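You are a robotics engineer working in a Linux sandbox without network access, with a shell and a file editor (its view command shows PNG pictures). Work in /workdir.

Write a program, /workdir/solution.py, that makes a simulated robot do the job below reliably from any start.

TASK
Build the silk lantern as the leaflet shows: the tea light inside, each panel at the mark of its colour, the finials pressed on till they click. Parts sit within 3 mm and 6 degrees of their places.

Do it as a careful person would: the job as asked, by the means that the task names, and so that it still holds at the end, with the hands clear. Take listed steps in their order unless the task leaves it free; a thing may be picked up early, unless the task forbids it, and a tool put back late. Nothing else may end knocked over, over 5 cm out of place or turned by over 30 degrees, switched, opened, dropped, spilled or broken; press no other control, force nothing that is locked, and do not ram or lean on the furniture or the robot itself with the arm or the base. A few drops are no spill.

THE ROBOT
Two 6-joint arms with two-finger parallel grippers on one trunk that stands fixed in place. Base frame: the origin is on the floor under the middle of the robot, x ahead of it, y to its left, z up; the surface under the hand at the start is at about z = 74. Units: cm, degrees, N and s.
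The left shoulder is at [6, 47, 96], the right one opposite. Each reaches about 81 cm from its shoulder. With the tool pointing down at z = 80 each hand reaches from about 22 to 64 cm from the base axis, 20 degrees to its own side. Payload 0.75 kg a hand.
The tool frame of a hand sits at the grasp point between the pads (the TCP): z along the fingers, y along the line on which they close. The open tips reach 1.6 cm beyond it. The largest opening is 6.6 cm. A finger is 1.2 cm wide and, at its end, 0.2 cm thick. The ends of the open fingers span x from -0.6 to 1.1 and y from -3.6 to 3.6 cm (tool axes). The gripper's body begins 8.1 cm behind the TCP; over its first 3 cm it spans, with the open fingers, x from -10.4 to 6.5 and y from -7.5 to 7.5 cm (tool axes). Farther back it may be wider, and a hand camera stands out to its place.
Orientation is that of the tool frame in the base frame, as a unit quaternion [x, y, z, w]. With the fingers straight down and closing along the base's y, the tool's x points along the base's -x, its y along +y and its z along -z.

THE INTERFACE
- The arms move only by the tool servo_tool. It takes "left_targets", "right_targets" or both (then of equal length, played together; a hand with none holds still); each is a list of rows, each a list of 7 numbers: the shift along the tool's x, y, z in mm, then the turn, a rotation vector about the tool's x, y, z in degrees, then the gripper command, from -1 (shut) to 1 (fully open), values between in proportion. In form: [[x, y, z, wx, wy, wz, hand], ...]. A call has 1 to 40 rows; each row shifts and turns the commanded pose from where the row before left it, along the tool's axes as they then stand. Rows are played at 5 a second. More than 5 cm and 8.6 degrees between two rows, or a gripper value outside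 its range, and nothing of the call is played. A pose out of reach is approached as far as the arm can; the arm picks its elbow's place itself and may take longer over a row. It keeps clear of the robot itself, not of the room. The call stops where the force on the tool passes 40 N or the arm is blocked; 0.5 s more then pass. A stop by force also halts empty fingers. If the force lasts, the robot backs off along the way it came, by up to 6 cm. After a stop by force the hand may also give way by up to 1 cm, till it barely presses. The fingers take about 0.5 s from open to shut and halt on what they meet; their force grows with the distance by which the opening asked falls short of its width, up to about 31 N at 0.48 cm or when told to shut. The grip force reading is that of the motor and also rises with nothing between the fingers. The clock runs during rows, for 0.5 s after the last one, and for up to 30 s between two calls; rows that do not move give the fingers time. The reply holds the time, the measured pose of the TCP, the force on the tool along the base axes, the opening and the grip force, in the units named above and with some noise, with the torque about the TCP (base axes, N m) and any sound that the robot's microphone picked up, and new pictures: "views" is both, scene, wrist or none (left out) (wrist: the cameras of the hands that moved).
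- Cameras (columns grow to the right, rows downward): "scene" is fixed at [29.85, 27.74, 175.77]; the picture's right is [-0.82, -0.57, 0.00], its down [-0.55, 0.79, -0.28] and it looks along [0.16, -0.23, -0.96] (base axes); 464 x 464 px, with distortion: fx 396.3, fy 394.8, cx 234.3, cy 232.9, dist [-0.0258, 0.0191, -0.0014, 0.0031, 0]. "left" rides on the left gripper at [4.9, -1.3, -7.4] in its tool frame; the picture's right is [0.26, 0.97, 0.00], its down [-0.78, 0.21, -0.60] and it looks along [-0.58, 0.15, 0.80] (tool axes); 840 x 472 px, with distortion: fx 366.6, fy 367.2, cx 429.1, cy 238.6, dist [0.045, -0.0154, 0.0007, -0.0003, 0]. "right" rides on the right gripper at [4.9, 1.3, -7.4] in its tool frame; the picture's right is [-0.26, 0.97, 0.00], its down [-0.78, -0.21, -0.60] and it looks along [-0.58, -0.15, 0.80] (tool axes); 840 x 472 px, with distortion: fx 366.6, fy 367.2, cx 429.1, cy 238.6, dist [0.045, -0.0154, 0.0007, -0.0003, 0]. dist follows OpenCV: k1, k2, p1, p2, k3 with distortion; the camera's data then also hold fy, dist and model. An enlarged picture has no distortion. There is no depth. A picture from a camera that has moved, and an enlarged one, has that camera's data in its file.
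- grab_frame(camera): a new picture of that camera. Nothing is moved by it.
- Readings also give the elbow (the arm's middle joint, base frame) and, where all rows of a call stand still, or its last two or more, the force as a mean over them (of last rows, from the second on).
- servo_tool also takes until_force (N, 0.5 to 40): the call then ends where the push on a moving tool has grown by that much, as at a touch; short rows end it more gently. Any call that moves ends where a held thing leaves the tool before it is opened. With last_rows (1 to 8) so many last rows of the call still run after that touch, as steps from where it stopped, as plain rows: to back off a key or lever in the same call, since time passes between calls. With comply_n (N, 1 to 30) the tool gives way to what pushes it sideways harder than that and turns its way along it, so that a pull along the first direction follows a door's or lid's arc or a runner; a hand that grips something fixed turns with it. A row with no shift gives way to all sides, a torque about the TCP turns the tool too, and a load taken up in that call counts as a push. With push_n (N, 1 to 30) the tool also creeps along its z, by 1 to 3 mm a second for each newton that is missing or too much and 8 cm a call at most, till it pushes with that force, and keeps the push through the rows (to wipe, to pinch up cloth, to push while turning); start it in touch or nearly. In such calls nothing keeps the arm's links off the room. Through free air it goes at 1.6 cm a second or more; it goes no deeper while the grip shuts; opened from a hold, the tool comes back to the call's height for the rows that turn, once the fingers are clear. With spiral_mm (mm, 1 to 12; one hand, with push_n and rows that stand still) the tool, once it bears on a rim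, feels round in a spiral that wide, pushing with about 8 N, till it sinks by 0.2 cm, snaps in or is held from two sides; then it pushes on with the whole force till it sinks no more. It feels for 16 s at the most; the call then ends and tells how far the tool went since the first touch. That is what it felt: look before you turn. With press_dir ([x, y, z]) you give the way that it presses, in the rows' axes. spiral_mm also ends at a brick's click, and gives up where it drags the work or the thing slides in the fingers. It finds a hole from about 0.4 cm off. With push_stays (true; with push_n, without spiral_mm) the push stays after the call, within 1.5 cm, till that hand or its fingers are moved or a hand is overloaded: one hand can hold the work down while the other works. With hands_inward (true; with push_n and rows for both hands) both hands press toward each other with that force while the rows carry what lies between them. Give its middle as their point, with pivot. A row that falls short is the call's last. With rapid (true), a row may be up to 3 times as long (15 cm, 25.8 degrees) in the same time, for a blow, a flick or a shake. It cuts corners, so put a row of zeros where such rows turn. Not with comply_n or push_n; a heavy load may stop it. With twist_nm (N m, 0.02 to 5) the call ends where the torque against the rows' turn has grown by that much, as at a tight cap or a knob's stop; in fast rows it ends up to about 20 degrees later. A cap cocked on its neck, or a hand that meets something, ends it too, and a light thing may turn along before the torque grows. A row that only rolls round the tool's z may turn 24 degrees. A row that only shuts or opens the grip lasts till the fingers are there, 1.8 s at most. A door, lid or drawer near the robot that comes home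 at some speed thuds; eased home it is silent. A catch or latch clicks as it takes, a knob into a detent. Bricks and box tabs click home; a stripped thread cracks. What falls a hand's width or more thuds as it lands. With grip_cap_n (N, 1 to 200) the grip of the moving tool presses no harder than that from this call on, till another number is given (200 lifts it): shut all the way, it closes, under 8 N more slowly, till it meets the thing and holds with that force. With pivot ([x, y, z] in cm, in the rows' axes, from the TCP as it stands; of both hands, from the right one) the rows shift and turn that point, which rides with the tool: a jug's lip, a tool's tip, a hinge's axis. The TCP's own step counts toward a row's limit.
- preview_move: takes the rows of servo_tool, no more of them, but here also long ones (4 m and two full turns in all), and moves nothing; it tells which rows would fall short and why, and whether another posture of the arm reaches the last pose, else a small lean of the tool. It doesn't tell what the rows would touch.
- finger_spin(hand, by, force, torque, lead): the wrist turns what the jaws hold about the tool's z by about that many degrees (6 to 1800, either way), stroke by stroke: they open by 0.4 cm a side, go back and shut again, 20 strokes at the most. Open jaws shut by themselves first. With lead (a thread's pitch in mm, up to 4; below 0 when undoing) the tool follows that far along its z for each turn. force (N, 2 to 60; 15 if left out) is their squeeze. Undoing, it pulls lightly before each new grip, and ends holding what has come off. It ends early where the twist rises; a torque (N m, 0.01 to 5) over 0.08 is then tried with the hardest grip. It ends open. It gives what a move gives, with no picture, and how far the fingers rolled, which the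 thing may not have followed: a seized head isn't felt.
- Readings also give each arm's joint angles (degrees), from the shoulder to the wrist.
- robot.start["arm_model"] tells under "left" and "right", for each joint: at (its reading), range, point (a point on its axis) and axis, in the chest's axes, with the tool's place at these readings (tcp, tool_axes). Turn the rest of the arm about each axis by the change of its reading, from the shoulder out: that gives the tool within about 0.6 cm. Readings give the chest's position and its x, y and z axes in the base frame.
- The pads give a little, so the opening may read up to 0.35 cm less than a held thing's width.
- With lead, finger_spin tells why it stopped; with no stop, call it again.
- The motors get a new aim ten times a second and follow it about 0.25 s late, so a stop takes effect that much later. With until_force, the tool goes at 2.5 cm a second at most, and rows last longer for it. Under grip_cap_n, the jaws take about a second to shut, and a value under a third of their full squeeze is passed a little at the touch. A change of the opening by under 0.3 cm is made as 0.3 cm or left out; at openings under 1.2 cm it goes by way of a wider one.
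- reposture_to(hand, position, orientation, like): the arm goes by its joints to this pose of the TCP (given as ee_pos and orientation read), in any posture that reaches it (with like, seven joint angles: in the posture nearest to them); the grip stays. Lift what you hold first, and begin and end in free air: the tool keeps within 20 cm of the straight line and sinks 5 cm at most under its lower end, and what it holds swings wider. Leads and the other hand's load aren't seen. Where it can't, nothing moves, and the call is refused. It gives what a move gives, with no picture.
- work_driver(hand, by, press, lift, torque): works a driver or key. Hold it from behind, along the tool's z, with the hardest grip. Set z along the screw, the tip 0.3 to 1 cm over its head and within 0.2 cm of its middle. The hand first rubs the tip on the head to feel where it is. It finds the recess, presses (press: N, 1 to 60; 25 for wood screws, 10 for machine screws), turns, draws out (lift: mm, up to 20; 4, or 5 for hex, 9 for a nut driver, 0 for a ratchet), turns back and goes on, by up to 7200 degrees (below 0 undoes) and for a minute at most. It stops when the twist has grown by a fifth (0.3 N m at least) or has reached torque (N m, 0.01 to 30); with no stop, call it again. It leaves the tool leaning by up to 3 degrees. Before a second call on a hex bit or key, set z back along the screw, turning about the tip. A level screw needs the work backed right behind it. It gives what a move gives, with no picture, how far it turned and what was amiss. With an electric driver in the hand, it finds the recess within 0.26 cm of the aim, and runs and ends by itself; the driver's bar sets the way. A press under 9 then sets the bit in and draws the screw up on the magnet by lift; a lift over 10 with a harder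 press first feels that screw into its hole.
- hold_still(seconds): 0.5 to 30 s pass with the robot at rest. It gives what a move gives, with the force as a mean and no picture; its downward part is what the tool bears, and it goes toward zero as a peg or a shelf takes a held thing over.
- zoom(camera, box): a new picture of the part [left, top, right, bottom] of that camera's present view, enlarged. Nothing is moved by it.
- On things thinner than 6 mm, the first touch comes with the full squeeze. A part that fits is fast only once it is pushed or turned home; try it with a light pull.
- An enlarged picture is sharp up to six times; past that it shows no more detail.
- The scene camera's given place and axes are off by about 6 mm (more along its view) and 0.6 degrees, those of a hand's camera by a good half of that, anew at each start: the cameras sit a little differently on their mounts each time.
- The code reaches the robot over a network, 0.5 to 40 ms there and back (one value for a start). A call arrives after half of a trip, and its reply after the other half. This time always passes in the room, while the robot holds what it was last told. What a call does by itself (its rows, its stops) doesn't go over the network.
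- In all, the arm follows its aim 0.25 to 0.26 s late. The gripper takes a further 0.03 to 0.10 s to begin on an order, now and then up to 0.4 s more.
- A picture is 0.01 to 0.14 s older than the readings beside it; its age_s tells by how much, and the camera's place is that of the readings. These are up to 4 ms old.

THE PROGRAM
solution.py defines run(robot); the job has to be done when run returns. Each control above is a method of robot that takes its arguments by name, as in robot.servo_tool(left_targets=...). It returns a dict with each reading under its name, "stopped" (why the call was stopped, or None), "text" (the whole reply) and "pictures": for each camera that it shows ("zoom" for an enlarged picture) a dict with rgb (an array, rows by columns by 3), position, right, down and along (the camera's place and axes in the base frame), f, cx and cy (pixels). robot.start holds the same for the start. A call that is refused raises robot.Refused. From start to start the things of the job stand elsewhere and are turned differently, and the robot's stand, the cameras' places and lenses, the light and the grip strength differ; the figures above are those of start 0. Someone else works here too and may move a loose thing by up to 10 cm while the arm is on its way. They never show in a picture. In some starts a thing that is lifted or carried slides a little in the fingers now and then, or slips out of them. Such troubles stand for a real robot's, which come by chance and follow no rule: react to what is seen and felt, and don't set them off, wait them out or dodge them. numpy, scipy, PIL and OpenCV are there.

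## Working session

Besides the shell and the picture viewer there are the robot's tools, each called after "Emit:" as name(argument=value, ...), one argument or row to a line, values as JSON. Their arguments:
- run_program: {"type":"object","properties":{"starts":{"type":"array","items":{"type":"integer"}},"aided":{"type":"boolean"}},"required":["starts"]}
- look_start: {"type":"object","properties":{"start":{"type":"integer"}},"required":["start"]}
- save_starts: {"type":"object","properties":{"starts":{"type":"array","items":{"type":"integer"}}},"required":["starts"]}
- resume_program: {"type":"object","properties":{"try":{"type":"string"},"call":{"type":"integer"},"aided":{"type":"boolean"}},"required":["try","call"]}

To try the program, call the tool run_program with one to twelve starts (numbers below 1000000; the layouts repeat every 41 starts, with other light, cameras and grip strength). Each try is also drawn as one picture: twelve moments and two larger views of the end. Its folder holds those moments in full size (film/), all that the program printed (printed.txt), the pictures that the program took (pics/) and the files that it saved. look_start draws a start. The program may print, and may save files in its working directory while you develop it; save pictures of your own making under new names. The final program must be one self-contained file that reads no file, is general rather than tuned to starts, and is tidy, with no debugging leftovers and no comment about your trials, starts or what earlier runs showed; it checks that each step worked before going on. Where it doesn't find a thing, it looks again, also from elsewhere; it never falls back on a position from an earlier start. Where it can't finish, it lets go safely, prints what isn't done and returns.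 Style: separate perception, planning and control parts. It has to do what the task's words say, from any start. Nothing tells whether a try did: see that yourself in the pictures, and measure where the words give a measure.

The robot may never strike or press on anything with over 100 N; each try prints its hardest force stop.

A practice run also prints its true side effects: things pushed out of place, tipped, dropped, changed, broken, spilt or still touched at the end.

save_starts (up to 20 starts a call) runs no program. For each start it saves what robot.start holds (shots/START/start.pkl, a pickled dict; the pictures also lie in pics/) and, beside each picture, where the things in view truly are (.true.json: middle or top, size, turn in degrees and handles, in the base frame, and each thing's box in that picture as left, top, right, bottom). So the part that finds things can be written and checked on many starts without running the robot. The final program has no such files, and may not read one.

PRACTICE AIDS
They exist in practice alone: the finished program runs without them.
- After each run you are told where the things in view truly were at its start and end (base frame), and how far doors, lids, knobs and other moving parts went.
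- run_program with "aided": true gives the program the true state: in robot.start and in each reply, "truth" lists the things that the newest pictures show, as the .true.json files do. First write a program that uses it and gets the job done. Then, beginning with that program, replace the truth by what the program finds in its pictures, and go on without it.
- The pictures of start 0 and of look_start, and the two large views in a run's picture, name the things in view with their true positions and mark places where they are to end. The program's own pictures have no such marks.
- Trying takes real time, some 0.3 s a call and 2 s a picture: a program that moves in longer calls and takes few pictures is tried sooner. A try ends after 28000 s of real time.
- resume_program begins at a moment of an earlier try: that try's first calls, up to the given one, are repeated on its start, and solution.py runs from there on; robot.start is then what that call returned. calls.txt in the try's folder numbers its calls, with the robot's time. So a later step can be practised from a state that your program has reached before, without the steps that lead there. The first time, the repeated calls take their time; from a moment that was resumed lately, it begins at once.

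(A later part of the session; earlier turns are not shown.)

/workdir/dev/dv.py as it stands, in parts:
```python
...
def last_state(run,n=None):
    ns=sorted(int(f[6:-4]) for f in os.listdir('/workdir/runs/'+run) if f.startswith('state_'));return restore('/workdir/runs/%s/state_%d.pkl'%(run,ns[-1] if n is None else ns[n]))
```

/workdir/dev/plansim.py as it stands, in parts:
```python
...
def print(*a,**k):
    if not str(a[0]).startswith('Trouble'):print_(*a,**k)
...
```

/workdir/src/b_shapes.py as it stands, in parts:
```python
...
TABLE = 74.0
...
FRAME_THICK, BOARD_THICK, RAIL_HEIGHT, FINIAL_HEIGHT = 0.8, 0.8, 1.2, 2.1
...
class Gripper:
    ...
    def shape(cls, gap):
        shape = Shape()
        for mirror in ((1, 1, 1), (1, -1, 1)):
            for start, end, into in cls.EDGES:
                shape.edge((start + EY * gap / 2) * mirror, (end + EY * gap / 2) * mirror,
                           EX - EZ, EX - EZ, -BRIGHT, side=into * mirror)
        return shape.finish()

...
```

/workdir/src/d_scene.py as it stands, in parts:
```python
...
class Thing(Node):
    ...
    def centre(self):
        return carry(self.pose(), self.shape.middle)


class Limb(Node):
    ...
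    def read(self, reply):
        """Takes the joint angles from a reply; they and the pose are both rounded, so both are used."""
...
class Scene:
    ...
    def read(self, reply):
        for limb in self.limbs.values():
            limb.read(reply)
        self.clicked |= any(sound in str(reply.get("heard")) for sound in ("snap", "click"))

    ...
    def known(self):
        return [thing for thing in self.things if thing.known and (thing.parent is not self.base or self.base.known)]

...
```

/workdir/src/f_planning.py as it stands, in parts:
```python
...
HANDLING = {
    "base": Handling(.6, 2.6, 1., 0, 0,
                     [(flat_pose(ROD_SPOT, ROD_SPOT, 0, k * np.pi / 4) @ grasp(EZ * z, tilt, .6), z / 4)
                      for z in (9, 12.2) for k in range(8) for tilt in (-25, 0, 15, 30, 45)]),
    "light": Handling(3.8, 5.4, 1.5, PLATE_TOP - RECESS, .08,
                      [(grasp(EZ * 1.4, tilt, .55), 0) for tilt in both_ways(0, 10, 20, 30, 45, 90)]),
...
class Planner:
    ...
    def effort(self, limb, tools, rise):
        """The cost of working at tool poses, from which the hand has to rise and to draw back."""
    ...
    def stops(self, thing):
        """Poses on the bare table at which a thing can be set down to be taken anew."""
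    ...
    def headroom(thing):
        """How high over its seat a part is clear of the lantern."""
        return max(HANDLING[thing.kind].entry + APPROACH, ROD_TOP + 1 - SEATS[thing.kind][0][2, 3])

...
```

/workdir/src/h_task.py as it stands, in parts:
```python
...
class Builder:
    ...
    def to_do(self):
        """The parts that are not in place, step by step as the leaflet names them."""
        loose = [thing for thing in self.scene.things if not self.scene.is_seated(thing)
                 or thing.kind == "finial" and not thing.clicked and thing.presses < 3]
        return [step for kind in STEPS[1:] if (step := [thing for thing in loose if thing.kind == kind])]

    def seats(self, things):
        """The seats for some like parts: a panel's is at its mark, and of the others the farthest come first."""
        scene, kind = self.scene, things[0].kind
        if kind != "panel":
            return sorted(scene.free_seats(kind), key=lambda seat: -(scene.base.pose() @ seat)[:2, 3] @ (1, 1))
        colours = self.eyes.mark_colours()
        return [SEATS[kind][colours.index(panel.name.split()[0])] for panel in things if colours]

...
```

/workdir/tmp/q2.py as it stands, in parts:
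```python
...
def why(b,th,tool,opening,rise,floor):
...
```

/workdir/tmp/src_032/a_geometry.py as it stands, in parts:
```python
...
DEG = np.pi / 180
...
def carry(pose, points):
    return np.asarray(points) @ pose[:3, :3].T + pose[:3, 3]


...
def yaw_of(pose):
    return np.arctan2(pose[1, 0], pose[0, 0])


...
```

View /workdir/tmp/a.png

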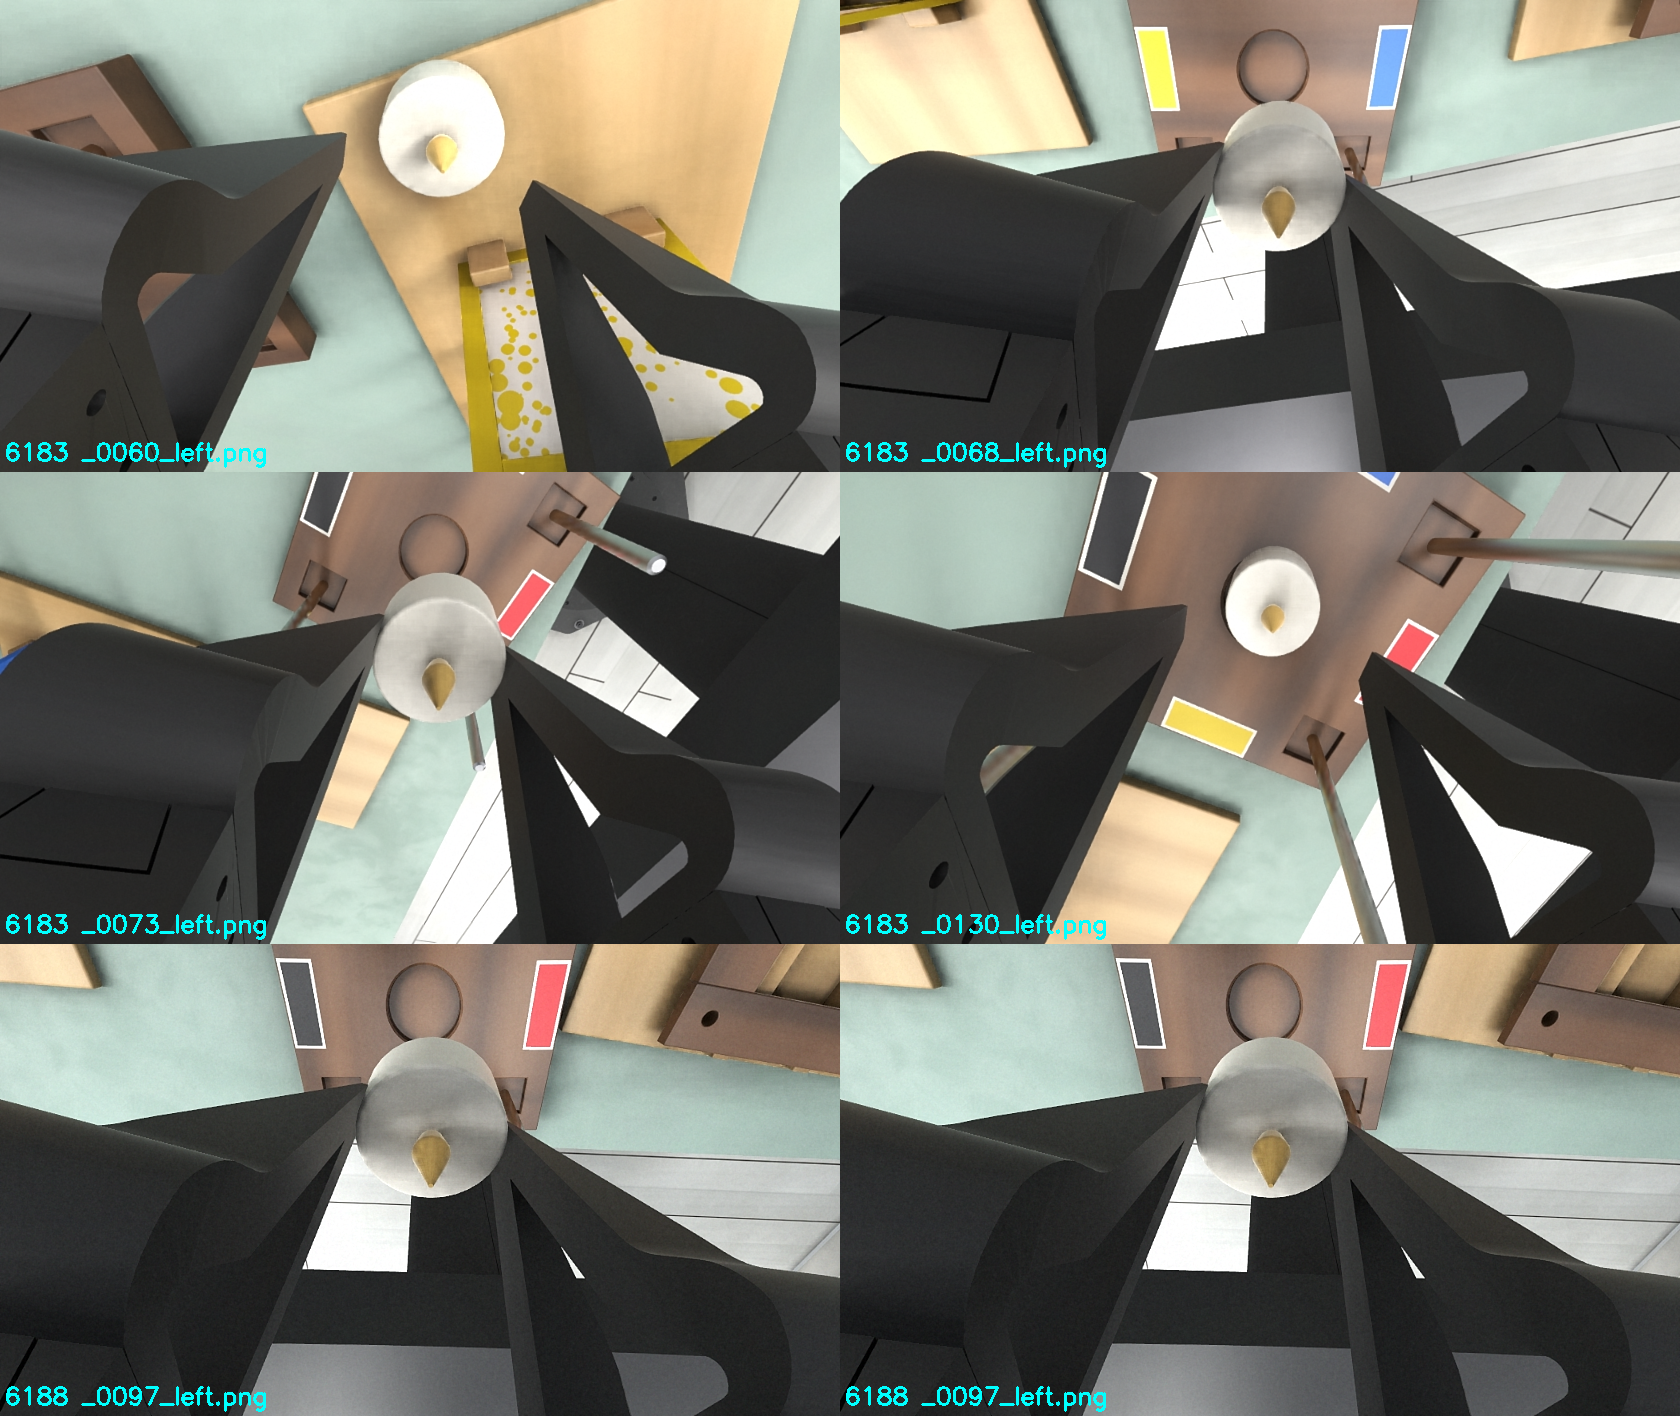

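```bash
cd /workdir; cp -r src tmp/src_035; cat dev/ed.py; cat tmp/q2.py; grep -nE "RESULT|PRESSED|TROUBLE|PLAN|STUDY|slid|STOP|search|DRAW" runs/035_start6174/notes.txt | tail -42 | cut -c1-220; cat dev/ps.sh; cat dev/psim.py 2>/dev/null | head -120
```

```text
def sub(p,a,b,n=1):
    s=open('/workdir/src/'+p).read()
    assert s.count(a)>=1,(p,a)
    assert n==0 or s.count(a)==n,(p,a,s.count(a))
    open('/workdir/src/'+p,'w').write(s.replace(a,b))
def cut(p,a,b,new=''):
    s=open('/workdir/src/'+p).read();i=s.index(a);j=s.index(b,i) if b else len(s)
    open('/workdir/src/'+p,'w').write(s[:i]+new+s[j:])
exec(open('/workdir/dev/dv.py').read())
def why(b,th,tool,opening,rise,floor):
    sc=b.scene;balls=Gripper.balls(opening);out=[]
    poses=[('at',tool),*(('back%.1f'%k,backed(tool,k)) for k in (1.5,3,HOVER)),*(('up%.1f'%h,raised(tool,h)) for h in np.arange(rise,0,-2.5))]
    for nm,p in poses:
        for t in sc.known():
            if t is th:continue
            o=Obstacles([(t.shape.boxes,t.pose())]);o.centres,o.axes,o.halves=o.centres[:-3],o.axes[:-3],o.halves[:-3]
            r=o.room(balls,p,0)
            if r<=0:out.append('%s:%s %.2f'%(nm,t.name,r))
        o=Obstacles([]);r=o.room(balls,p,0)
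        if r<=0:out.append('%s:robot %.2f'%(nm,r))
        r=np.min(carry(p,balls[:,:3])[:,2]-balls[:,3])-floor
        if r<=0:out.append('%s:floor %.2f'%(nm,r))
    return out
for r in map(int,sys.argv[1:]):
    b=last_state('030_start%d'%r);sc,pl=b.scene,b.planner;things=b.to_do()[0];th=([t for t in things if t.parent] or things)[0];seat=b.seats(things)[0]
    h=HANDLING[th.kind];g=np.array([a for a,_ in h.grasps]);print('==',r,th.name,th.centre(),'base',sc.base.centre(),yaw_of(sc.base.pose())/DEG,'goal',(sc.base.pose()@seat)[:3,3],'held',bool(th.parent))
    print([(t.name,t.centre().round(1).tolist()) for t in sc.known() if t.parent is not sc.base])
    for nm,pose,rise in (('pick',th.pose(),h.lift),('put',sc.base.pose()@seat,pl.headroom(th))):
      tools=(pose@th.shape.symmetries)[:,None]@g;floor=(carry(pose,th.shape.point)[:,2]).min()
      for l in sc.limbs.values():
        c=pl.effort(l,tools,rise);seen=set()
        for v,k in zip(*np.unravel_index(np.argsort(c,axis=None),c.shape)):
            if np.isfinite(c[v,k]) and k not in seen:
                seen.add(k);print('  ',nm,l.name,'%.0f:%.1f'%(np.arctan2(-g[k][0,2],-g[k][2,2])/DEG,c[v,k]),why(b,th,tools[v,k],h.opening,rise,floor)[:4])
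130:192 t429.7 RESULT False post [ 0.45 -0.16  0.77] []
132:192 t429.7 PLAN post [55.03 -8.02 79.4 ] right tilt 30.0 [0.63 0.   8.7 ] 0 3.35
242:299 t574.0 RESULT False post [ 0.34 -0.1   0.22] []
244:299 t574.0 PLAN post [ 61.51 -14.06  79.44] right tilt 30.0 [0.63 0.   8.7 ] 0 3.35
336:392 t684.3 RESULT False post [ 0.47 -0.03  0.46] []
338:392 t684.3 PLAN post [61.57 -8.02 79.4 ] right tilt 38.0 [0.7  0.   8.61] 0 4.88
392:446 t765.6 RESULT False post [ 0.43 -0.17  0.95] []
394:446 t765.6 PLAN yellow panel [45.87 34.35 79.3 ] left tilt -0.0 [-1.7   0.    9.15] 0 0.01
509:541 t877.8 RESULT False yellow panel [0.31 0.46 0.62] []
511:541 t877.8 PLAN red panel [51.16 32.67 79.29] left tilt -0.0 [-1.7   0.    9.15] 0 0.02
760:726 t1121.2 RESULT False red panel [0.33 0.78 0.34] []
762:726 t1121.2 PLAN black panel [56.33 31.04 79.28] left tilt -0.0 [-1.7   0.    9.15] 0 0.28
864:802 t1209.7 RESULT False black panel [0.6  0.69 0.86] []
866:802 t1209.7 PLAN blue panel [61.62 29.37 79.28] left tilt 20.0 [-0.43  0.    9.  ] 0 3.86
951:865 t1306.8 RESULT False blue panel [0.79 0.86 1.09] []
953:865 t1306.8 PLAN top frame [ 43.66 -15.48  76.47] right tilt 10.0 [ 0.44 -5.1   0.78] 0 0.98
1016:932 t1400.8 RESULT False top frame [ 0.64 -0.06  0.27] []
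1018:941 t1423.6 STUDY finial [ 55.54 -19.7   75.58] True [ 55.52 -19.73  75.77] 0.03 [(1.09, 0), (0.46, 94), (0.46, 92), (0.45, 130), (0.17, 90)] []
1020:950 t1447.9 STUDY finial [ 54.85 -28.89  74.87] True [ 54.89 -28.89  74.81] 90.75 [(1.0, 91), (1.0, 90), (0.97, 91), (0.95, 91), (0.5, 0)] []
1022:959 t1481.4 STUDY finial [ 63.96 -21.37  75.61] True [ 63.92 -21.32  75.78] 0.06 [(1.07, 0), (0.56, 86), (0.46, 91), (0.16, 90), (0.16, 125)] []
1024:969 t1505.2 STUDY finial [ 63.29 -28.42  74.84] True [ 63.37 -28.71  74.78] 90.58 [(0.97, 91), (0.96, 90), (0.95, 91), (0.46, 90), (0.18, 0)] []
1026:969 t1505.2 PLAN finial [ 55.51 -19.73  75.77] right tilt -45.0 [-0.6   0.    1.93] 0 4.65
1114:1046 t1611.2 RESULT True finial [0.06 0.47 0.07] []
1116:1046 t1611.2 PLAN finial [ 63.92 -21.33  75.78] right tilt -20.0 [-0.08  0.    2.  ] 0 1.62
1179:1094 t1675.8 RESULT True finial [0.4  0.32 0.23] []
1181:1094 t1675.8 PLAN finial [ 54.9  -28.89  74.81] right tilt -45.0 [-0.6   0.    1.93] 0 4.77
1250:1157 t1757.6 RESULT True finial [0.39 0.46 0.12] []
1252:1157 t1757.6 TROUBLE no way to bring a finial to its place
1254:1157 t1757.6 TROUBLE no way to bring a finial to its place
1256:1157 t1757.6 TROUBLE no way to bring a finial to its place
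1258:1157 t1757.6 TROUBLE no way to bring a finial to its place
1260:1157 t1757.6 TROUBLE no way to bring a finial to its place
1262:1157 t1757.6 TROUBLE no way to bring a finial to its place
1264:1157 t1757.6 TROUBLE no way to bring a finial to its place
1266:1157 t1757.6 TROUBLE no way to bring a finial to its place
1268:1157 t1757.6 TROUBLE no way to bring a finial to its place
1270:1157 t1757.6 TROUBLE no way to bring a finial to its place
1272:1157 t1757.6 TROUBLE no way to bring a finial to its place
1274:1157 t1757.6 TROUBLE no way to bring a finial to its place
1276:1157 t1757.6 TROUBLE no way to bring a finial to its place
1278:1157 t1757.6 TROUBLE no way to bring a finial to its place
1280:1157 t1757.6 TROUBLE no way to bring a finial to its place
#!/bin/bash
# ps.sh args... : splits the arguments over two processes
cd /workdir; export OMP_NUM_THREADS=1 OPENBLAS_NUM_THREADS=1
printf '%s\n' "$@" | xargs -P 2 -n 1 python dev/plansim.py 2>&1
```

```bash
cd /workdir; cat src/b_shapes.py | sed -n 1,289p
```

```text
# =============================================================================
# Shapes
# =============================================================================

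TABLE = 74.0
PLATE_TOP, RECESS, SEAT, ROD_TOP, ROD_SPOT = 1.8, 1.2, 1.4, 12.65, 5.0
POST_HEIGHT, PANEL_HEIGHT, PANEL_HALF = 9.5, 9.0, 4.25
FRAME_THICK, BOARD_THICK, RAIL_HEIGHT, FINIAL_HEIGHT = 0.8, 0.8, 1.2, 2.1
# The board in which the panels stand: its box, and how far its last panel is from its middle.
RACK, RACK_END = np.array([(0, 0, BOARD_THICK / 2), (14, 7.5, BOARD_THICK / 2)]), 10.9
COLOURS = ("yellow", "red", "black", "blue")

# Directions in log RGB in which a material stands out from what is around it.
BRIGHT = np.ones(3) / 3
STANDS_OUT = {"gold": np.array([.5, .3, -.8]), "yellow": np.array([.3, .5, -.8]),
              "red": np.array([.8, -.6, -.2]), "blue": np.array([-.7, -.1, .8]),
              "black": -BRIGHT}
ANY = np.zeros(3)


def square(half, x=0., y=0., half_y=None):
    return np.array([[1, -1], [1, 1], [-1, 1], [-1, -1]]) * [half, half_y or half] + [x, y]


class Shape:
    """A thing's edges, coloured spots and solid boxes, in its own frame.

    Each edge sample knows the two faces that meet there, which tell from where it is seen,
    and may know on which side of it the colour is stronger in the direction of its key.
    """

    SPACING = 0.2
    FIELDS = ("point", "tangent", "face1", "face2", "side", "key", "crease", "length", "line")

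    def __init__(self, turns=1, flips=False, height=0.):
        self.rows, self.boxes, self.spots = [], [], []
        self.round, self.height = turns > 4, height
        upends = [np.eye(4), pose_of(EZ * height, turn(EX * np.pi))][:1 + flips]
        self.symmetries = np.array([upend @ spin(EZ, 2 * np.pi * k / turns)
                                    for upend in upends for k in range(turns)])

    def edge(self, start, end, face1, face2, key=ANY, side=None, crease=True, line=None):
        start, end = np.array(start, float), np.array(end, float)
        length = norm(end - start)
        count = int(np.ceil(length / self.SPACING))
        side = -(face1 + face2) if side is None else side
        line = len(self.rows) if line is None else line
        for part in (np.arange(count) + .5) / count:
            self.rows.append((start + part * (end - start), (end - start) / length, face1, face2,
                              side, key, crease, length / count, line))

    def prism(self, outline, bottom, top, frame=np.eye(4), key=ANY, crease=True, foot=True):
        """Edges of an upright prism; its outline runs anticlockwise, a hole's clockwise."""
        corners, up = carry(frame, np.c_[outline, np.zeros(len(outline))]), frame[:3, 2]
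        walls = np.cross(np.roll(corners, -1, axis=0) - corners, up)
        walls /= norm(walls, axis=1, keepdims=True)
        for i, (a, b) in enumerate(zip(corners, np.roll(corners, -1, axis=0))):
            self.edge(a + top * up, b + top * up, up, walls[i], key, crease=crease)
            if foot:
                self.edge(a + bottom * up, b + bottom * up, -up, walls[i], key, crease=crease)
            if np.cross(walls[i - 1], walls[i]) @ up > 0:
                self.edge(a + bottom * up, a + top * up, walls[i - 1], walls[i], key,
                          crease=crease)

    def decal(self, corners, face, key):
        """A flat outline, anticlockwise about its face, with the key stronger inside."""
        for a, b in zip(corners, np.roll(corners, -1, axis=0)):
            self.edge(a, b, face, face, key, side=np.cross(face, b - a))

    def ring(self, centre, radius, face, key=ANY):
        angles = np.linspace(0, 2 * np.pi, 12 + int(20 * radius), endpoint=False)
        across = turn(EX * np.pi) if face[2] < 0 else np.eye(3)
        corners = centre + radius * 1.005 * np.c_[np.cos(angles), np.sin(angles), 0 * angles] @ across
        first = len(self.rows)
        for i, (a, b) in enumerate(zip(corners, np.roll(corners, -1, axis=0))):
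            self.edge(a, b, face, face, key, np.cross(face, b - a), line=first + 4 * i // len(angles))

    def lathe(self, profile, x=0., y=0., key=ANY, creases=(), sides=48):
        """A turned body; the profile lists (radius, height) from the bottom up."""
        profile, first = np.array(profile, float), len(self.rows)
        slopes = np.diff(profile, axis=0)
        slopes /= norm(slopes, axis=1, keepdims=True)

        def at(i, angle):
            return [x + profile[i, 0] * np.cos(angle), y + profile[i, 0] * np.sin(angle), profile[i, 1]]

        def face(i, angle):
            return np.array([slopes[i, 1] * np.cos(angle), slopes[i, 1] * np.sin(angle), -slopes[i, 0]])

        half = np.pi / sides
        for angle in np.arange(sides) * 2 * half:
            for i in range(len(slopes)):
                if slopes[i, 1] > 0:
                    self.edge(at(i, angle), at(i + 1, angle), face(i, angle - half),
                              face(i, angle + half), key, crease=False)
                if i:
                    self.edge(at(i, angle), at(i, angle + 2 * half), face(i - 1, angle + half),
                              face(i, angle + half), key, crease=i in creases,
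                              line=first + 4 * i + int(angle / np.pi * 2))

    def box(self, centre, half, frame=np.eye(4)):
        self.boxes.append((carry(frame, centre), np.abs(frame[:3, :3] @ half)))

    def paint(self, material, points, face=ANY):
        self.spots += [(point, face, material) for point in np.array(points, float)]

    def finish(self):
        for name, column in zip(self.FIELDS, zip(*self.rows)):
            setattr(self, name, np.array(column))
        if self.spots:
            self.spot, self.facing, self.material = map(np.array, zip(*self.spots))
        self.boxes = np.array(self.boxes).reshape(-1, 2, 3)
        low, high = self.point.min(axis=0), self.point.max(axis=0)
        self.middle, self.radius = (low + high) / 2, norm(high - low) / 2
        return self


QUARTERS = [spin(EZ, k * np.pi / 2) for k in range(4)]

# The order of the leaflet, and where the parts belong in the frame of the base.
STEPS = ("base", "light", "post", "panel", "frame", "finial")
SEATS = {"light": [pose_of(EZ * RECESS)],
         "post": [quarter @ pose_of((ROD_SPOT, ROD_SPOT, SEAT)) for quarter in QUARTERS],
         "panel": [quarter @ flat_pose(ROD_SPOT, 0, PLATE_TOP, np.pi / 2) for quarter in QUARTERS],
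         "frame": [pose_of(EZ * (SEAT + POST_HEIGHT))],
         "finial": [quarter @ pose_of((ROD_SPOT, ROD_SPOT, SEAT + POST_HEIGHT + FRAME_THICK))
                    for quarter in QUARTERS]}


def at_height(outline, z):
    return np.c_[outline, np.full(len(outline), z)]


def base_shape():
    shape = Shape(4)
    shape.prism(square(7.4), 0, PLATE_TOP)
    shape.box((0, 0, PLATE_TOP / 2), (7.4, 7.4, PLATE_TOP / 2))
    for quarter in QUARTERS:
        mark = PLATE_TOP + .03
        shape.decal(carry(quarter, at_height(square(.85, 6.45, 0, 2.15), mark)), EZ, BRIGHT)
        shape.decal(carry(quarter, at_height(square(.7, 6.45, 0, 2.0), mark)), EZ, -BRIGHT)
        shape.decal(carry(quarter, at_height(square(1.18, ROD_SPOT, ROD_SPOT), PLATE_TOP)), EZ, ANY)
        x, y, _ = carry(quarter, (ROD_SPOT, ROD_SPOT, 0))
        shape.lathe([(.3, PLATE_TOP), (.3, ROD_TOP - .1), (.2, ROD_TOP), (0, ROD_TOP)], x, y,
                    creases=(2,), sides=20)
        shape.box((x, y, ROD_TOP / 2), (.26, .26, ROD_TOP / 2))
        shape.paint("brown", carry(quarter, at_height(
            [(3, 0), (2.5, 2.5), (6.7, 3), (6.7, -3), (6.8, 6.8), (0.8, 0.8)], PLATE_TOP)))
        shape.paint("not brown", carry(quarter, [(6.45, 0, mark), (6.45, 1.2, mark), (6.45, -1.2, mark)]))
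    return shape.finish()


def post_shape():
    shape, half, groove, core = Shape(4, True, POST_HEIGHT), 1.1, .21, .7
    side = at_height([(half, -half), (half, -groove), (core, -groove), (core, groove), (half, groove)], 0)
    outline = np.vstack([carry(quarter, side) for quarter in QUARTERS])[:, :2]
    shape.prism(outline, 0, POST_HEIGHT)
    shape.box((0, 0, POST_HEIGHT / 2), (core, core, POST_HEIGHT / 2))
    for z, face in ((POST_HEIGHT, EZ), (0, -EZ)):
        shape.ring(EZ * z, .37, face, -BRIGHT)
        shape.paint("shade", [(0, 0, z)] * 2, face)
        shape.paint("wood", at_height(square(.7), z), face)
    for quarter in QUARTERS:
        wing, face = (half - groove) / 2, quarter[:3, 0]
        shape.box((half - wing, half - wing, POST_HEIGHT / 2), (wing, wing, POST_HEIGHT / 2), quarter)
        for z in (2, 5, 8):
            shape.paint("wood", carry(quarter, [(half, .65, z), (half, -.65, z)]), face)
            shape.paint("shade", carry(quarter, [(half - .1, 0, z)]), face)
    return shape.finish()


def panel_shape(colour):
    shape, middle, border = Shape(2, False, PANEL_HEIGHT), PANEL_HEIGHT / 2, .8
    upright = spin(EX, np.pi / 2)
    shape.prism(square(PANEL_HALF, 0, middle, middle), -.15, .15, upright, STANDS_OUT[colour], False)
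    for frame in (upright, spin(EZ, np.pi) @ upright):
        window = at_height(square(PANEL_HALF - border, 0, middle, middle - border), .15)
        shape.decal(carry(frame, window), frame[:3, 2], -STANDS_OUT[colour])
    shape.box((0, 0, middle), (PANEL_HALF, .15, middle))
    rim, top = PANEL_HALF - border / 2, PANEL_HEIGHT - border / 2
    shape.paint(colour, [(x, 0, top) for x in np.linspace(-rim, rim, 7)])
    shape.paint(colour, [(x, 0, z) for x in (-rim, rim) for z in (3, 5, 7)])
    shape.paint("not " + colour, [(x, y, PANEL_HEIGHT + .5) for x in (-2, 2) for y in (-1, 1)])
    return shape.finish()


def frame_shape():
    shape = Shape(4, False, FRAME_THICK)
    shape.prism(square(6.6), 0, FRAME_THICK)
    shape.prism(square(3.6)[::-1], 0, FRAME_THICK)
    for quarter in QUARTERS:
        shape.ring(carry(quarter, (ROD_SPOT, ROD_SPOT, FRAME_THICK)), .38, EZ)
        shape.box((5.1, 0, FRAME_THICK / 2), (1.5, 6.6, FRAME_THICK / 2), quarter)
        shape.paint("brown", carry(quarter, at_height(
            [(4.2, 0), (6, 0), (4.2, 3), (6, 3), (4.2, -3), (6, -3), (6, 6)], FRAME_THICK)))
        shape.paint("not brown", carry(quarter, at_height([(2.2, 0), (2, 2)], FRAME_THICK)))
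    return shape.finish()


def rails_shape():
    """The two rails on which the top frame comes, in the axes of that frame."""
    shape = Shape()
    for y in (-2.5, 2.5):
        shape.prism(square(7, 0, y, .5), -RAIL_HEIGHT, 0, foot=False)
        shape.box((0, y, -RAIL_HEIGHT / 2), (7, .5, RAIL_HEIGHT / 2))
    return shape.finish()


def finial_shape():
    shape = Shape(24, False, FINIAL_HEIGHT)
    shape.lathe([(0, 0), (.89, 0), (.89, 1.4), (.75, 1.8), (.4, FINIAL_HEIGHT), (0, FINIAL_HEIGHT)],
                key=STANDS_OUT["gold"], creases=(1, 4))
    shape.ring(EZ * 0, .35, -EZ, -BRIGHT)
    shape.box((0, 0, 1.0), (.7, .7, 1.0))
    shape.paint("gold", [(0, 0, .5), (0, 0, 1), (0, 0, 1.6), *at_height(square(.4), 1)])
    return shape.finish()


def light_shape():
    shape = Shape(24, False, 1.9)
    shape.lathe([(0, 0), (1.9, 0), (1.9, 1.9), (0, 1.9)], creases=(1, 2))
    shape.box((0, 0, .95), (1.4, 1.4, .95))
    shape.box((0, 0, 2.8), (.3, .3, 1.0))
    shape.paint("flame", [(0, 0, 2.7), (0, 0, 3.1)])
    shape.paint("white", [*at_height(square(.9), 1.9), *at_height(square(1.1), .8)])
    return shape.finish()


RAILS = rails_shape()


class Gripper:
    """The hand in its tool frame."""

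    TIP, PAD_MIDDLE, OPEN = 1.65, .3, 6.6
    # A finger from its tip to its knuckle: z, the least and the greatest x, its thickness.
    FINGER = np.array([(TIP, -.2, .8, .2), (-4.1, -2.25, 2.0, 2.6)])
    KNUCKLE = np.array([(-4.1, -2.25, 2.0, 2.6), (-4.7, -2.5, 2.8, 2.6), (-5.3, -2.7, 3.05, 2.6),
                        (-6.2, -3.0, 2.8, 2.6)])
    # The edges of a finger that its camera sees, and the side on which the finger lies.
    EDGES = (((.789, .195, TIP), (1.646, 1.93, -2.5), -EX), ((-.15, 0, TIP), (.75, 0, TIP), -EZ),
             ((-.19, -.015, TIP), (-1.663, .389, -2.5), EY))
    # Centres and half sizes of the rail, the camera, the bracket opposite it and the wrist.
    BODY = np.array([((0, 0, -8.9), (2.0, 7.5, 1.4)), ((4.9, 0, -8.4), (1.7, 2.8, 1.6)),
                     ((-6.5, 0, -11.8), (3.9, 3.2, 2.3)), ((0, 0, -15), (4, 4, 5))])
    # The corners that come lowest when the hand leans back.
    BACK = np.array([(x, y, z, 1) for x, z in ((-10.4, -9.5), (-10.4, -11.8), (-10.4, -14.1), (6.6, -6.8), (6.6, -10))
                     for y in (-3.2, 3.2)])

    @staticmethod
    def corners(sections, gap, side):
        return np.array([(x, side * (gap / 2 + y), z) for z, low, high, thick in sections
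                         for x in (low, high) for y in (0, thick)])

    @classmethod
    def shape(cls, gap):
        shape = Shape()
        for mirror in ((1, 1, 1), (1, -1, 1)):
            for start, end, into in cls.EDGES:
                shape.edge((start + EY * gap / 2) * mirror, (end + EY * gap / 2) * mirror,
                           EX - EZ, EX - EZ, -BRIGHT, side=into * mirror)
        return shape.finish()

    @classmethod
    def boxes(cls, gap):
        return np.concatenate([cls.BODY, [((.3, side * (gap / 2 + half), z), (2 * half, half, 2.3))
                                          for side in (1, -1) for z, half in ((-.7, .8), (-5.3, 1.4))]])

    @classmethod
    def balls(cls, gap):
        """Balls (x, y, z, radius) that line the hand, with the room to be left around it."""
        sections = np.vstack([cls.FINGER, cls.KNUCKLE[1:]])[::-1]
        balls = []
        for z in np.arange(cls.TIP, -7, -.55):
            low, high, thick = (np.interp(z, sections[:, 0], sections[:, k]) for k in (1, 2, 3))
            room = min(.03 + .1 * (cls.TIP - z), .45)
            balls += [(x, side * (gap / 2 + y), z, room) for side in (1, -1) for y in (0, thick)
                      for x in np.linspace(low, high, 2 + int((high - low) / .8))]
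        return np.vstack([balls] + [box_balls(centre, half - .5, 1.3, .9) for centre, half in cls.BODY])


def box_balls(centre, half, spacing, radius):
    """Balls on the surface of a box."""
    axes = [np.linspace(-1, 1, 2 + int(2 * size / spacing)) for size in half]
    grid = np.stack(np.meshgrid(*axes), axis=-1).reshape(-1, 3)
    points = centre + half * grid[np.abs(grid).max(axis=1) == 1]
    return np.c_[points, np.full(len(points), radius)]
```

```bash
cd /workdir; cat > tmp/q3.py <<'E'
exec(open('/workdir/tmp/q2.py').read().split('for r in map')[0])
r=sys.argv[1]
b=last_state(r);sc,pl=b.scene,b.planner;things=b.to_do()[0];th=([t for t in things if t.parent] or things)[0];seat=b.seats(things)[0]
h=HANDLING[th.kind];g=np.array([a for a,_ in h.grasps]);print('==',r,th.name,th.pose(),'base',sc.base.centre(),yaw_of(sc.base.pose())/DEG,'goal',(sc.base.pose()@seat)[:3,3],'held',bool(th.parent))
print([(t.name,t.centre().round(1).tolist()) for t in sc.known() if t.parent is not sc.base])
for nm,pose,rise in (('pick',th.pose(),h.lift),('put',sc.base.pose()@seat,pl.headroom(th))):
  tools=(pose@th.shape.symmetries)[:,None]@g;floor=min((carry(pose,th.shape.point)[:,2]).min(),TABLE+BOARD_THICK)
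  for l in sc.limbs.values():
    c=pl.effort(l,tools,rise);seen=set()
    for v,k in zip(*np.unravel_index(np.argsort(c,axis=None),c.shape)):
        if np.isfinite(c[v,k]) and (k not in seen or nm=='pick'):
            seen.add(k);print('  ',nm,l.name,v,'%.0f:%.1f'%(np.arctan2(-g[k][0,2],-g[k][2,2])/DEG,c[v,k]),'tilt %.0f'%(np.arccos(-tools[v,k][2,2])/DEG),why(b,th,tools[v,k],h.opening,rise,floor)[:3])
print(len(pl.stops(th)))
E
python tmp/q3.py 035_start6174; cat dev/plansim.py
```

```text
== 035_start6174 finial [[  0.017   0.937   0.348  62.995]
 [  0.017   0.348  -0.937 -27.732]
 [ -1.      0.021  -0.01   74.798]
 [  0.      0.      0.      1.   ]] base [39.621  5.743 80.326] -162.1113233491711 goal [36.402 -0.55  85.704] held False
[('base', [39.6, 5.7, 80.3]), ('finial', [63.4, -28.7, 74.8])]
   pick right 13 90:0.4 tilt 16 ['at:floor -0.01']
   pick right 1 -90:0.4 tilt 16 ['at:floor -0.01']
   pick right 1 -110:0.9 tilt 25 ['at:floor -0.15']
   pick right 13 110:0.9 tilt 25 ['at:floor -0.15']
   pick right 13 65:1.3 tilt 30 ['at:floor -0.22']
   pick right 1 -65:1.3 tilt 30 ['at:floor -0.22']
   pick right 2 -90:1.5 tilt 31 ['at:floor -0.40']
   pick right 14 90:1.5 tilt 31 ['at:floor -0.40']
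   pick right 14 110:1.5 tilt 36 ['at:floor -0.52']
   pick right 2 -110:1.5 tilt 36 ['at:floor -0.52']
   pick right 2 -65:1.9 tilt 40 ['at:floor -0.59']
   pick right 14 65:1.9 tilt 40 ['at:floor -0.59']
   pick right 15 110:2.9 tilt 49 ['at:floor -0.80']
   pick right 3 -65:3.0 tilt 51 ['at:floor -0.86']
   pick right 14 45:3.7 tilt 53 ['at:floor -0.67']
   pick right 2 -45:3.9 tilt 53 ['at:floor -0.99', 'back1.5:floor -0.09']
   pick right 4 -110:4.5 tilt 63 ['at:floor -2.10', 'back1.5:floor -1.42', 'back3.0:floor -0.74']
   pick right 16 110:4.5 tilt 63 ['at:floor -2.20', 'back1.5:floor -1.51', 'back3.0:floor -0.83']
   pick right 3 -45:4.6 tilt 61 ['at:floor -1.64', 'back1.5:floor -0.92', 'back3.0:floor -0.20']
   put left 7 -10:0.1 tilt 10 []
   put left 22 10:0.2 tilt 10 []
   put left 7 -20:0.5 tilt 20 []
   put left 22 20:0.5 tilt 20 []
   put left 21 -0:0.6 tilt 0 []
   put left 10 -32:1.1 tilt 32 []
   put left 16 32:1.1 tilt 32 []
   put left 10 -45:2.3 tilt 45 []
   put left 16 45:2.3 tilt 45 ['at:finial -0.47']
   put right 15 -10:0.1 tilt 10 []
   put right 0 10:0.1 tilt 10 []
   put right 0 -0:0.2 tilt 0 []
   put right 13 -20:0.4 tilt 20 []
   put right 0 20:0.5 tilt 20 []
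   put right 11 -32:1.1 tilt 32 []
   put right 6 32:1.1 tilt 32 []
   put right 11 -45:2.3 tilt 45 []
   put right 6 45:2.3 tilt 45 []
50
"""Offline run of the planner: exact motion, perfect sight. usage: plansim.py run[:seed] ..."""
exec(open('/workdir/dev/dv.py').read())
import glob,traceback
def first_state(run):
    b=last_state(run,0);fresh=Planner(b.scene,b.eyes)
    for k,v in vars(fresh).items():
        if not hasattr(b.planner,k):setattr(b.planner,k,v)
    for t in b.scene.things:
        if not hasattr(t,'seat'):t.seat=None
        if not hasattr(t,'presses'):t.presses=0;t.clicked=False
    if not hasattr(b,'rack_moves'):b.rack_moves=0
    b.scene.clicked=False
    if not hasattr(b.scene,'rails'):
        p=max((b.scene.frame.pose()@q for q in QUARTERS),key=lambda p:p[0,0]);b.scene.rails=[flat_pose(*p[:2,3],76,yaw_of(p))]
    return b
LOG=[];truth_of=lambda n:[]
def follow(s,path,carry_on=False,**o):
    s.limb.assume(np.array(path[-1]));s.command=s.limb.joints;return True
def play(s,commands,**o):
    s.limb.assume(np.array(commands[-1]));s.command=s.limb.joints;return {'stopped':None}
def grip(s,opening,**o):s.limb.gap=opening or getattr(s,'width',0)
Arm.follow,Arm.play,Arm.grip=follow,play,grip;Arm.synchronise=lambda s:None
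Arm.reach=lambda s,goal:s.glide(goal);Arm.stroke=lambda s,d,**o:0
def press(s,*a):s.scene.clicked=RNG.random()<.6
Arm.press=press
Builder.look=lambda s,*a:None;Builder.search=lambda s,*a:None;Builder.inspect=lambda s:None
def study(s,t):t.studied=True
Builder.study=study
seize=Builder.seize
def seize2(s,thing,leg):
    s.arms[leg.limb].width=HANDLING[thing.kind].width;seize(s,thing,leg);s.arms[leg.limb].width=0
Builder.seize=seize2
def insert(s,thing,limbs,seat,by_feel):
    arm=s.arms[limbs[-1]];s.scene.clicked=False;arm.hover(thing,s.mouth(thing,seat),1.3);arm.glide(s.scene.base.pose()@seat@inverse(thing.local))
    if thing.kind=='finial':arm.press()
    if len(limbs)<2 and thing.kind!='light':LOG.append('unwatched')
    return True
Builder.insert=insert
def footprint(b,pose,half=7.4):
    p=carry(inverse(pose),table_grid(b.eyes.CELL));return (np.abs(p[...,:2]).max(-1)<half)
slide=Builder.slide_base
def slide2(s,leg,moves):
    free(s);slide(s,leg,moves);base=s.scene.base
    base.local=nudged(base.local,RNG.normal(size=6)*(.4,.4,0,0,0,4*DEG))
Builder.slide_base=slide2
def free(b):b.bare|=footprint(b,b.scene.base.pose(),9)&b.table
def note(s,*w):
    if w[0]=='PLAN':LOG.append('%s%s%+.0f:%.0f%s'%(w[1].split()[-1][:3],w[3][0].upper(),w[5],w[8],'' if w[7] is not None else '*'))
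    elif w[0]=='slide':LOG.append('SLIDE(%.0f,%.0f,%.0f)'%(*w[2],w[3]))
    elif w[0]=='DRAW':LOG.append('DRAW')
    elif w[0]=='TROUBLE':LOG.append('!!'+str(w[1]))
Builder.note=note
def simulate(run,seed):
    global RNG;RNG=np.random.default_rng(seed);b=first_state(run);sc=b.scene;LOG.clear()
    if not all(t.known for t in sc.things):return print(run,'not all known')
    b.bare=b.eyes.bare_table();b.eyes.bare_table=lambda:b.bare.copy()
    pts=np.argwhere(cv2.erode(b.bare,np.ones((3,3),np.uint8)))[:,::-1].astype(np.int32);b.table=np.zeros_like(b.bare);cv2.fillConvexPoly(b.table,cv2.convexHull(pts),1);b.table=b.table>0
    b.eyes.marks=np.eye(4)[RNG.permutation(4)]*9 if seed or not b.eyes.mark_colours() else b.eyes.marks
    if seed:
        room=b.planner.room_on_table(sc.base)[1];off=~b.table
        for _ in range(300):
            a=RNG.uniform(0,6.28);p=nudged(sc.base.pose(),np.r_[RNG.uniform(4,10)*np.array([np.cos(a),np.sin(a)]),0,0,0,0]);f=footprint(b,p)
            if ((room>0)|off)[f].all() and off[f].mean()<.35:free(b);sc.base.local=p;break
    start=sc.base.centre();t=time.time()
    try:b.build()
    except Exception:LOG.append(traceback.format_exc())
    print('OK  ' if not b.to_do() else 'FAIL',run,int(run.split('start')[-1])%41,seed,'base %.0f,%.0f'%tuple(start[:2]),'%.0fs'%(time.time()-t),' '.join(LOG),flush=True)
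    return b
print_=print
def print(*a,**k):
    if not str(a[0]).startswith('Trouble'):print_(*a,**k)
if __name__=='__main__':
    for a in sys.argv[1:]:
        run,_,seeds=a.partition(':')
        for seed in (seeds or '0').split(','):simulate(run,int(seed))
```

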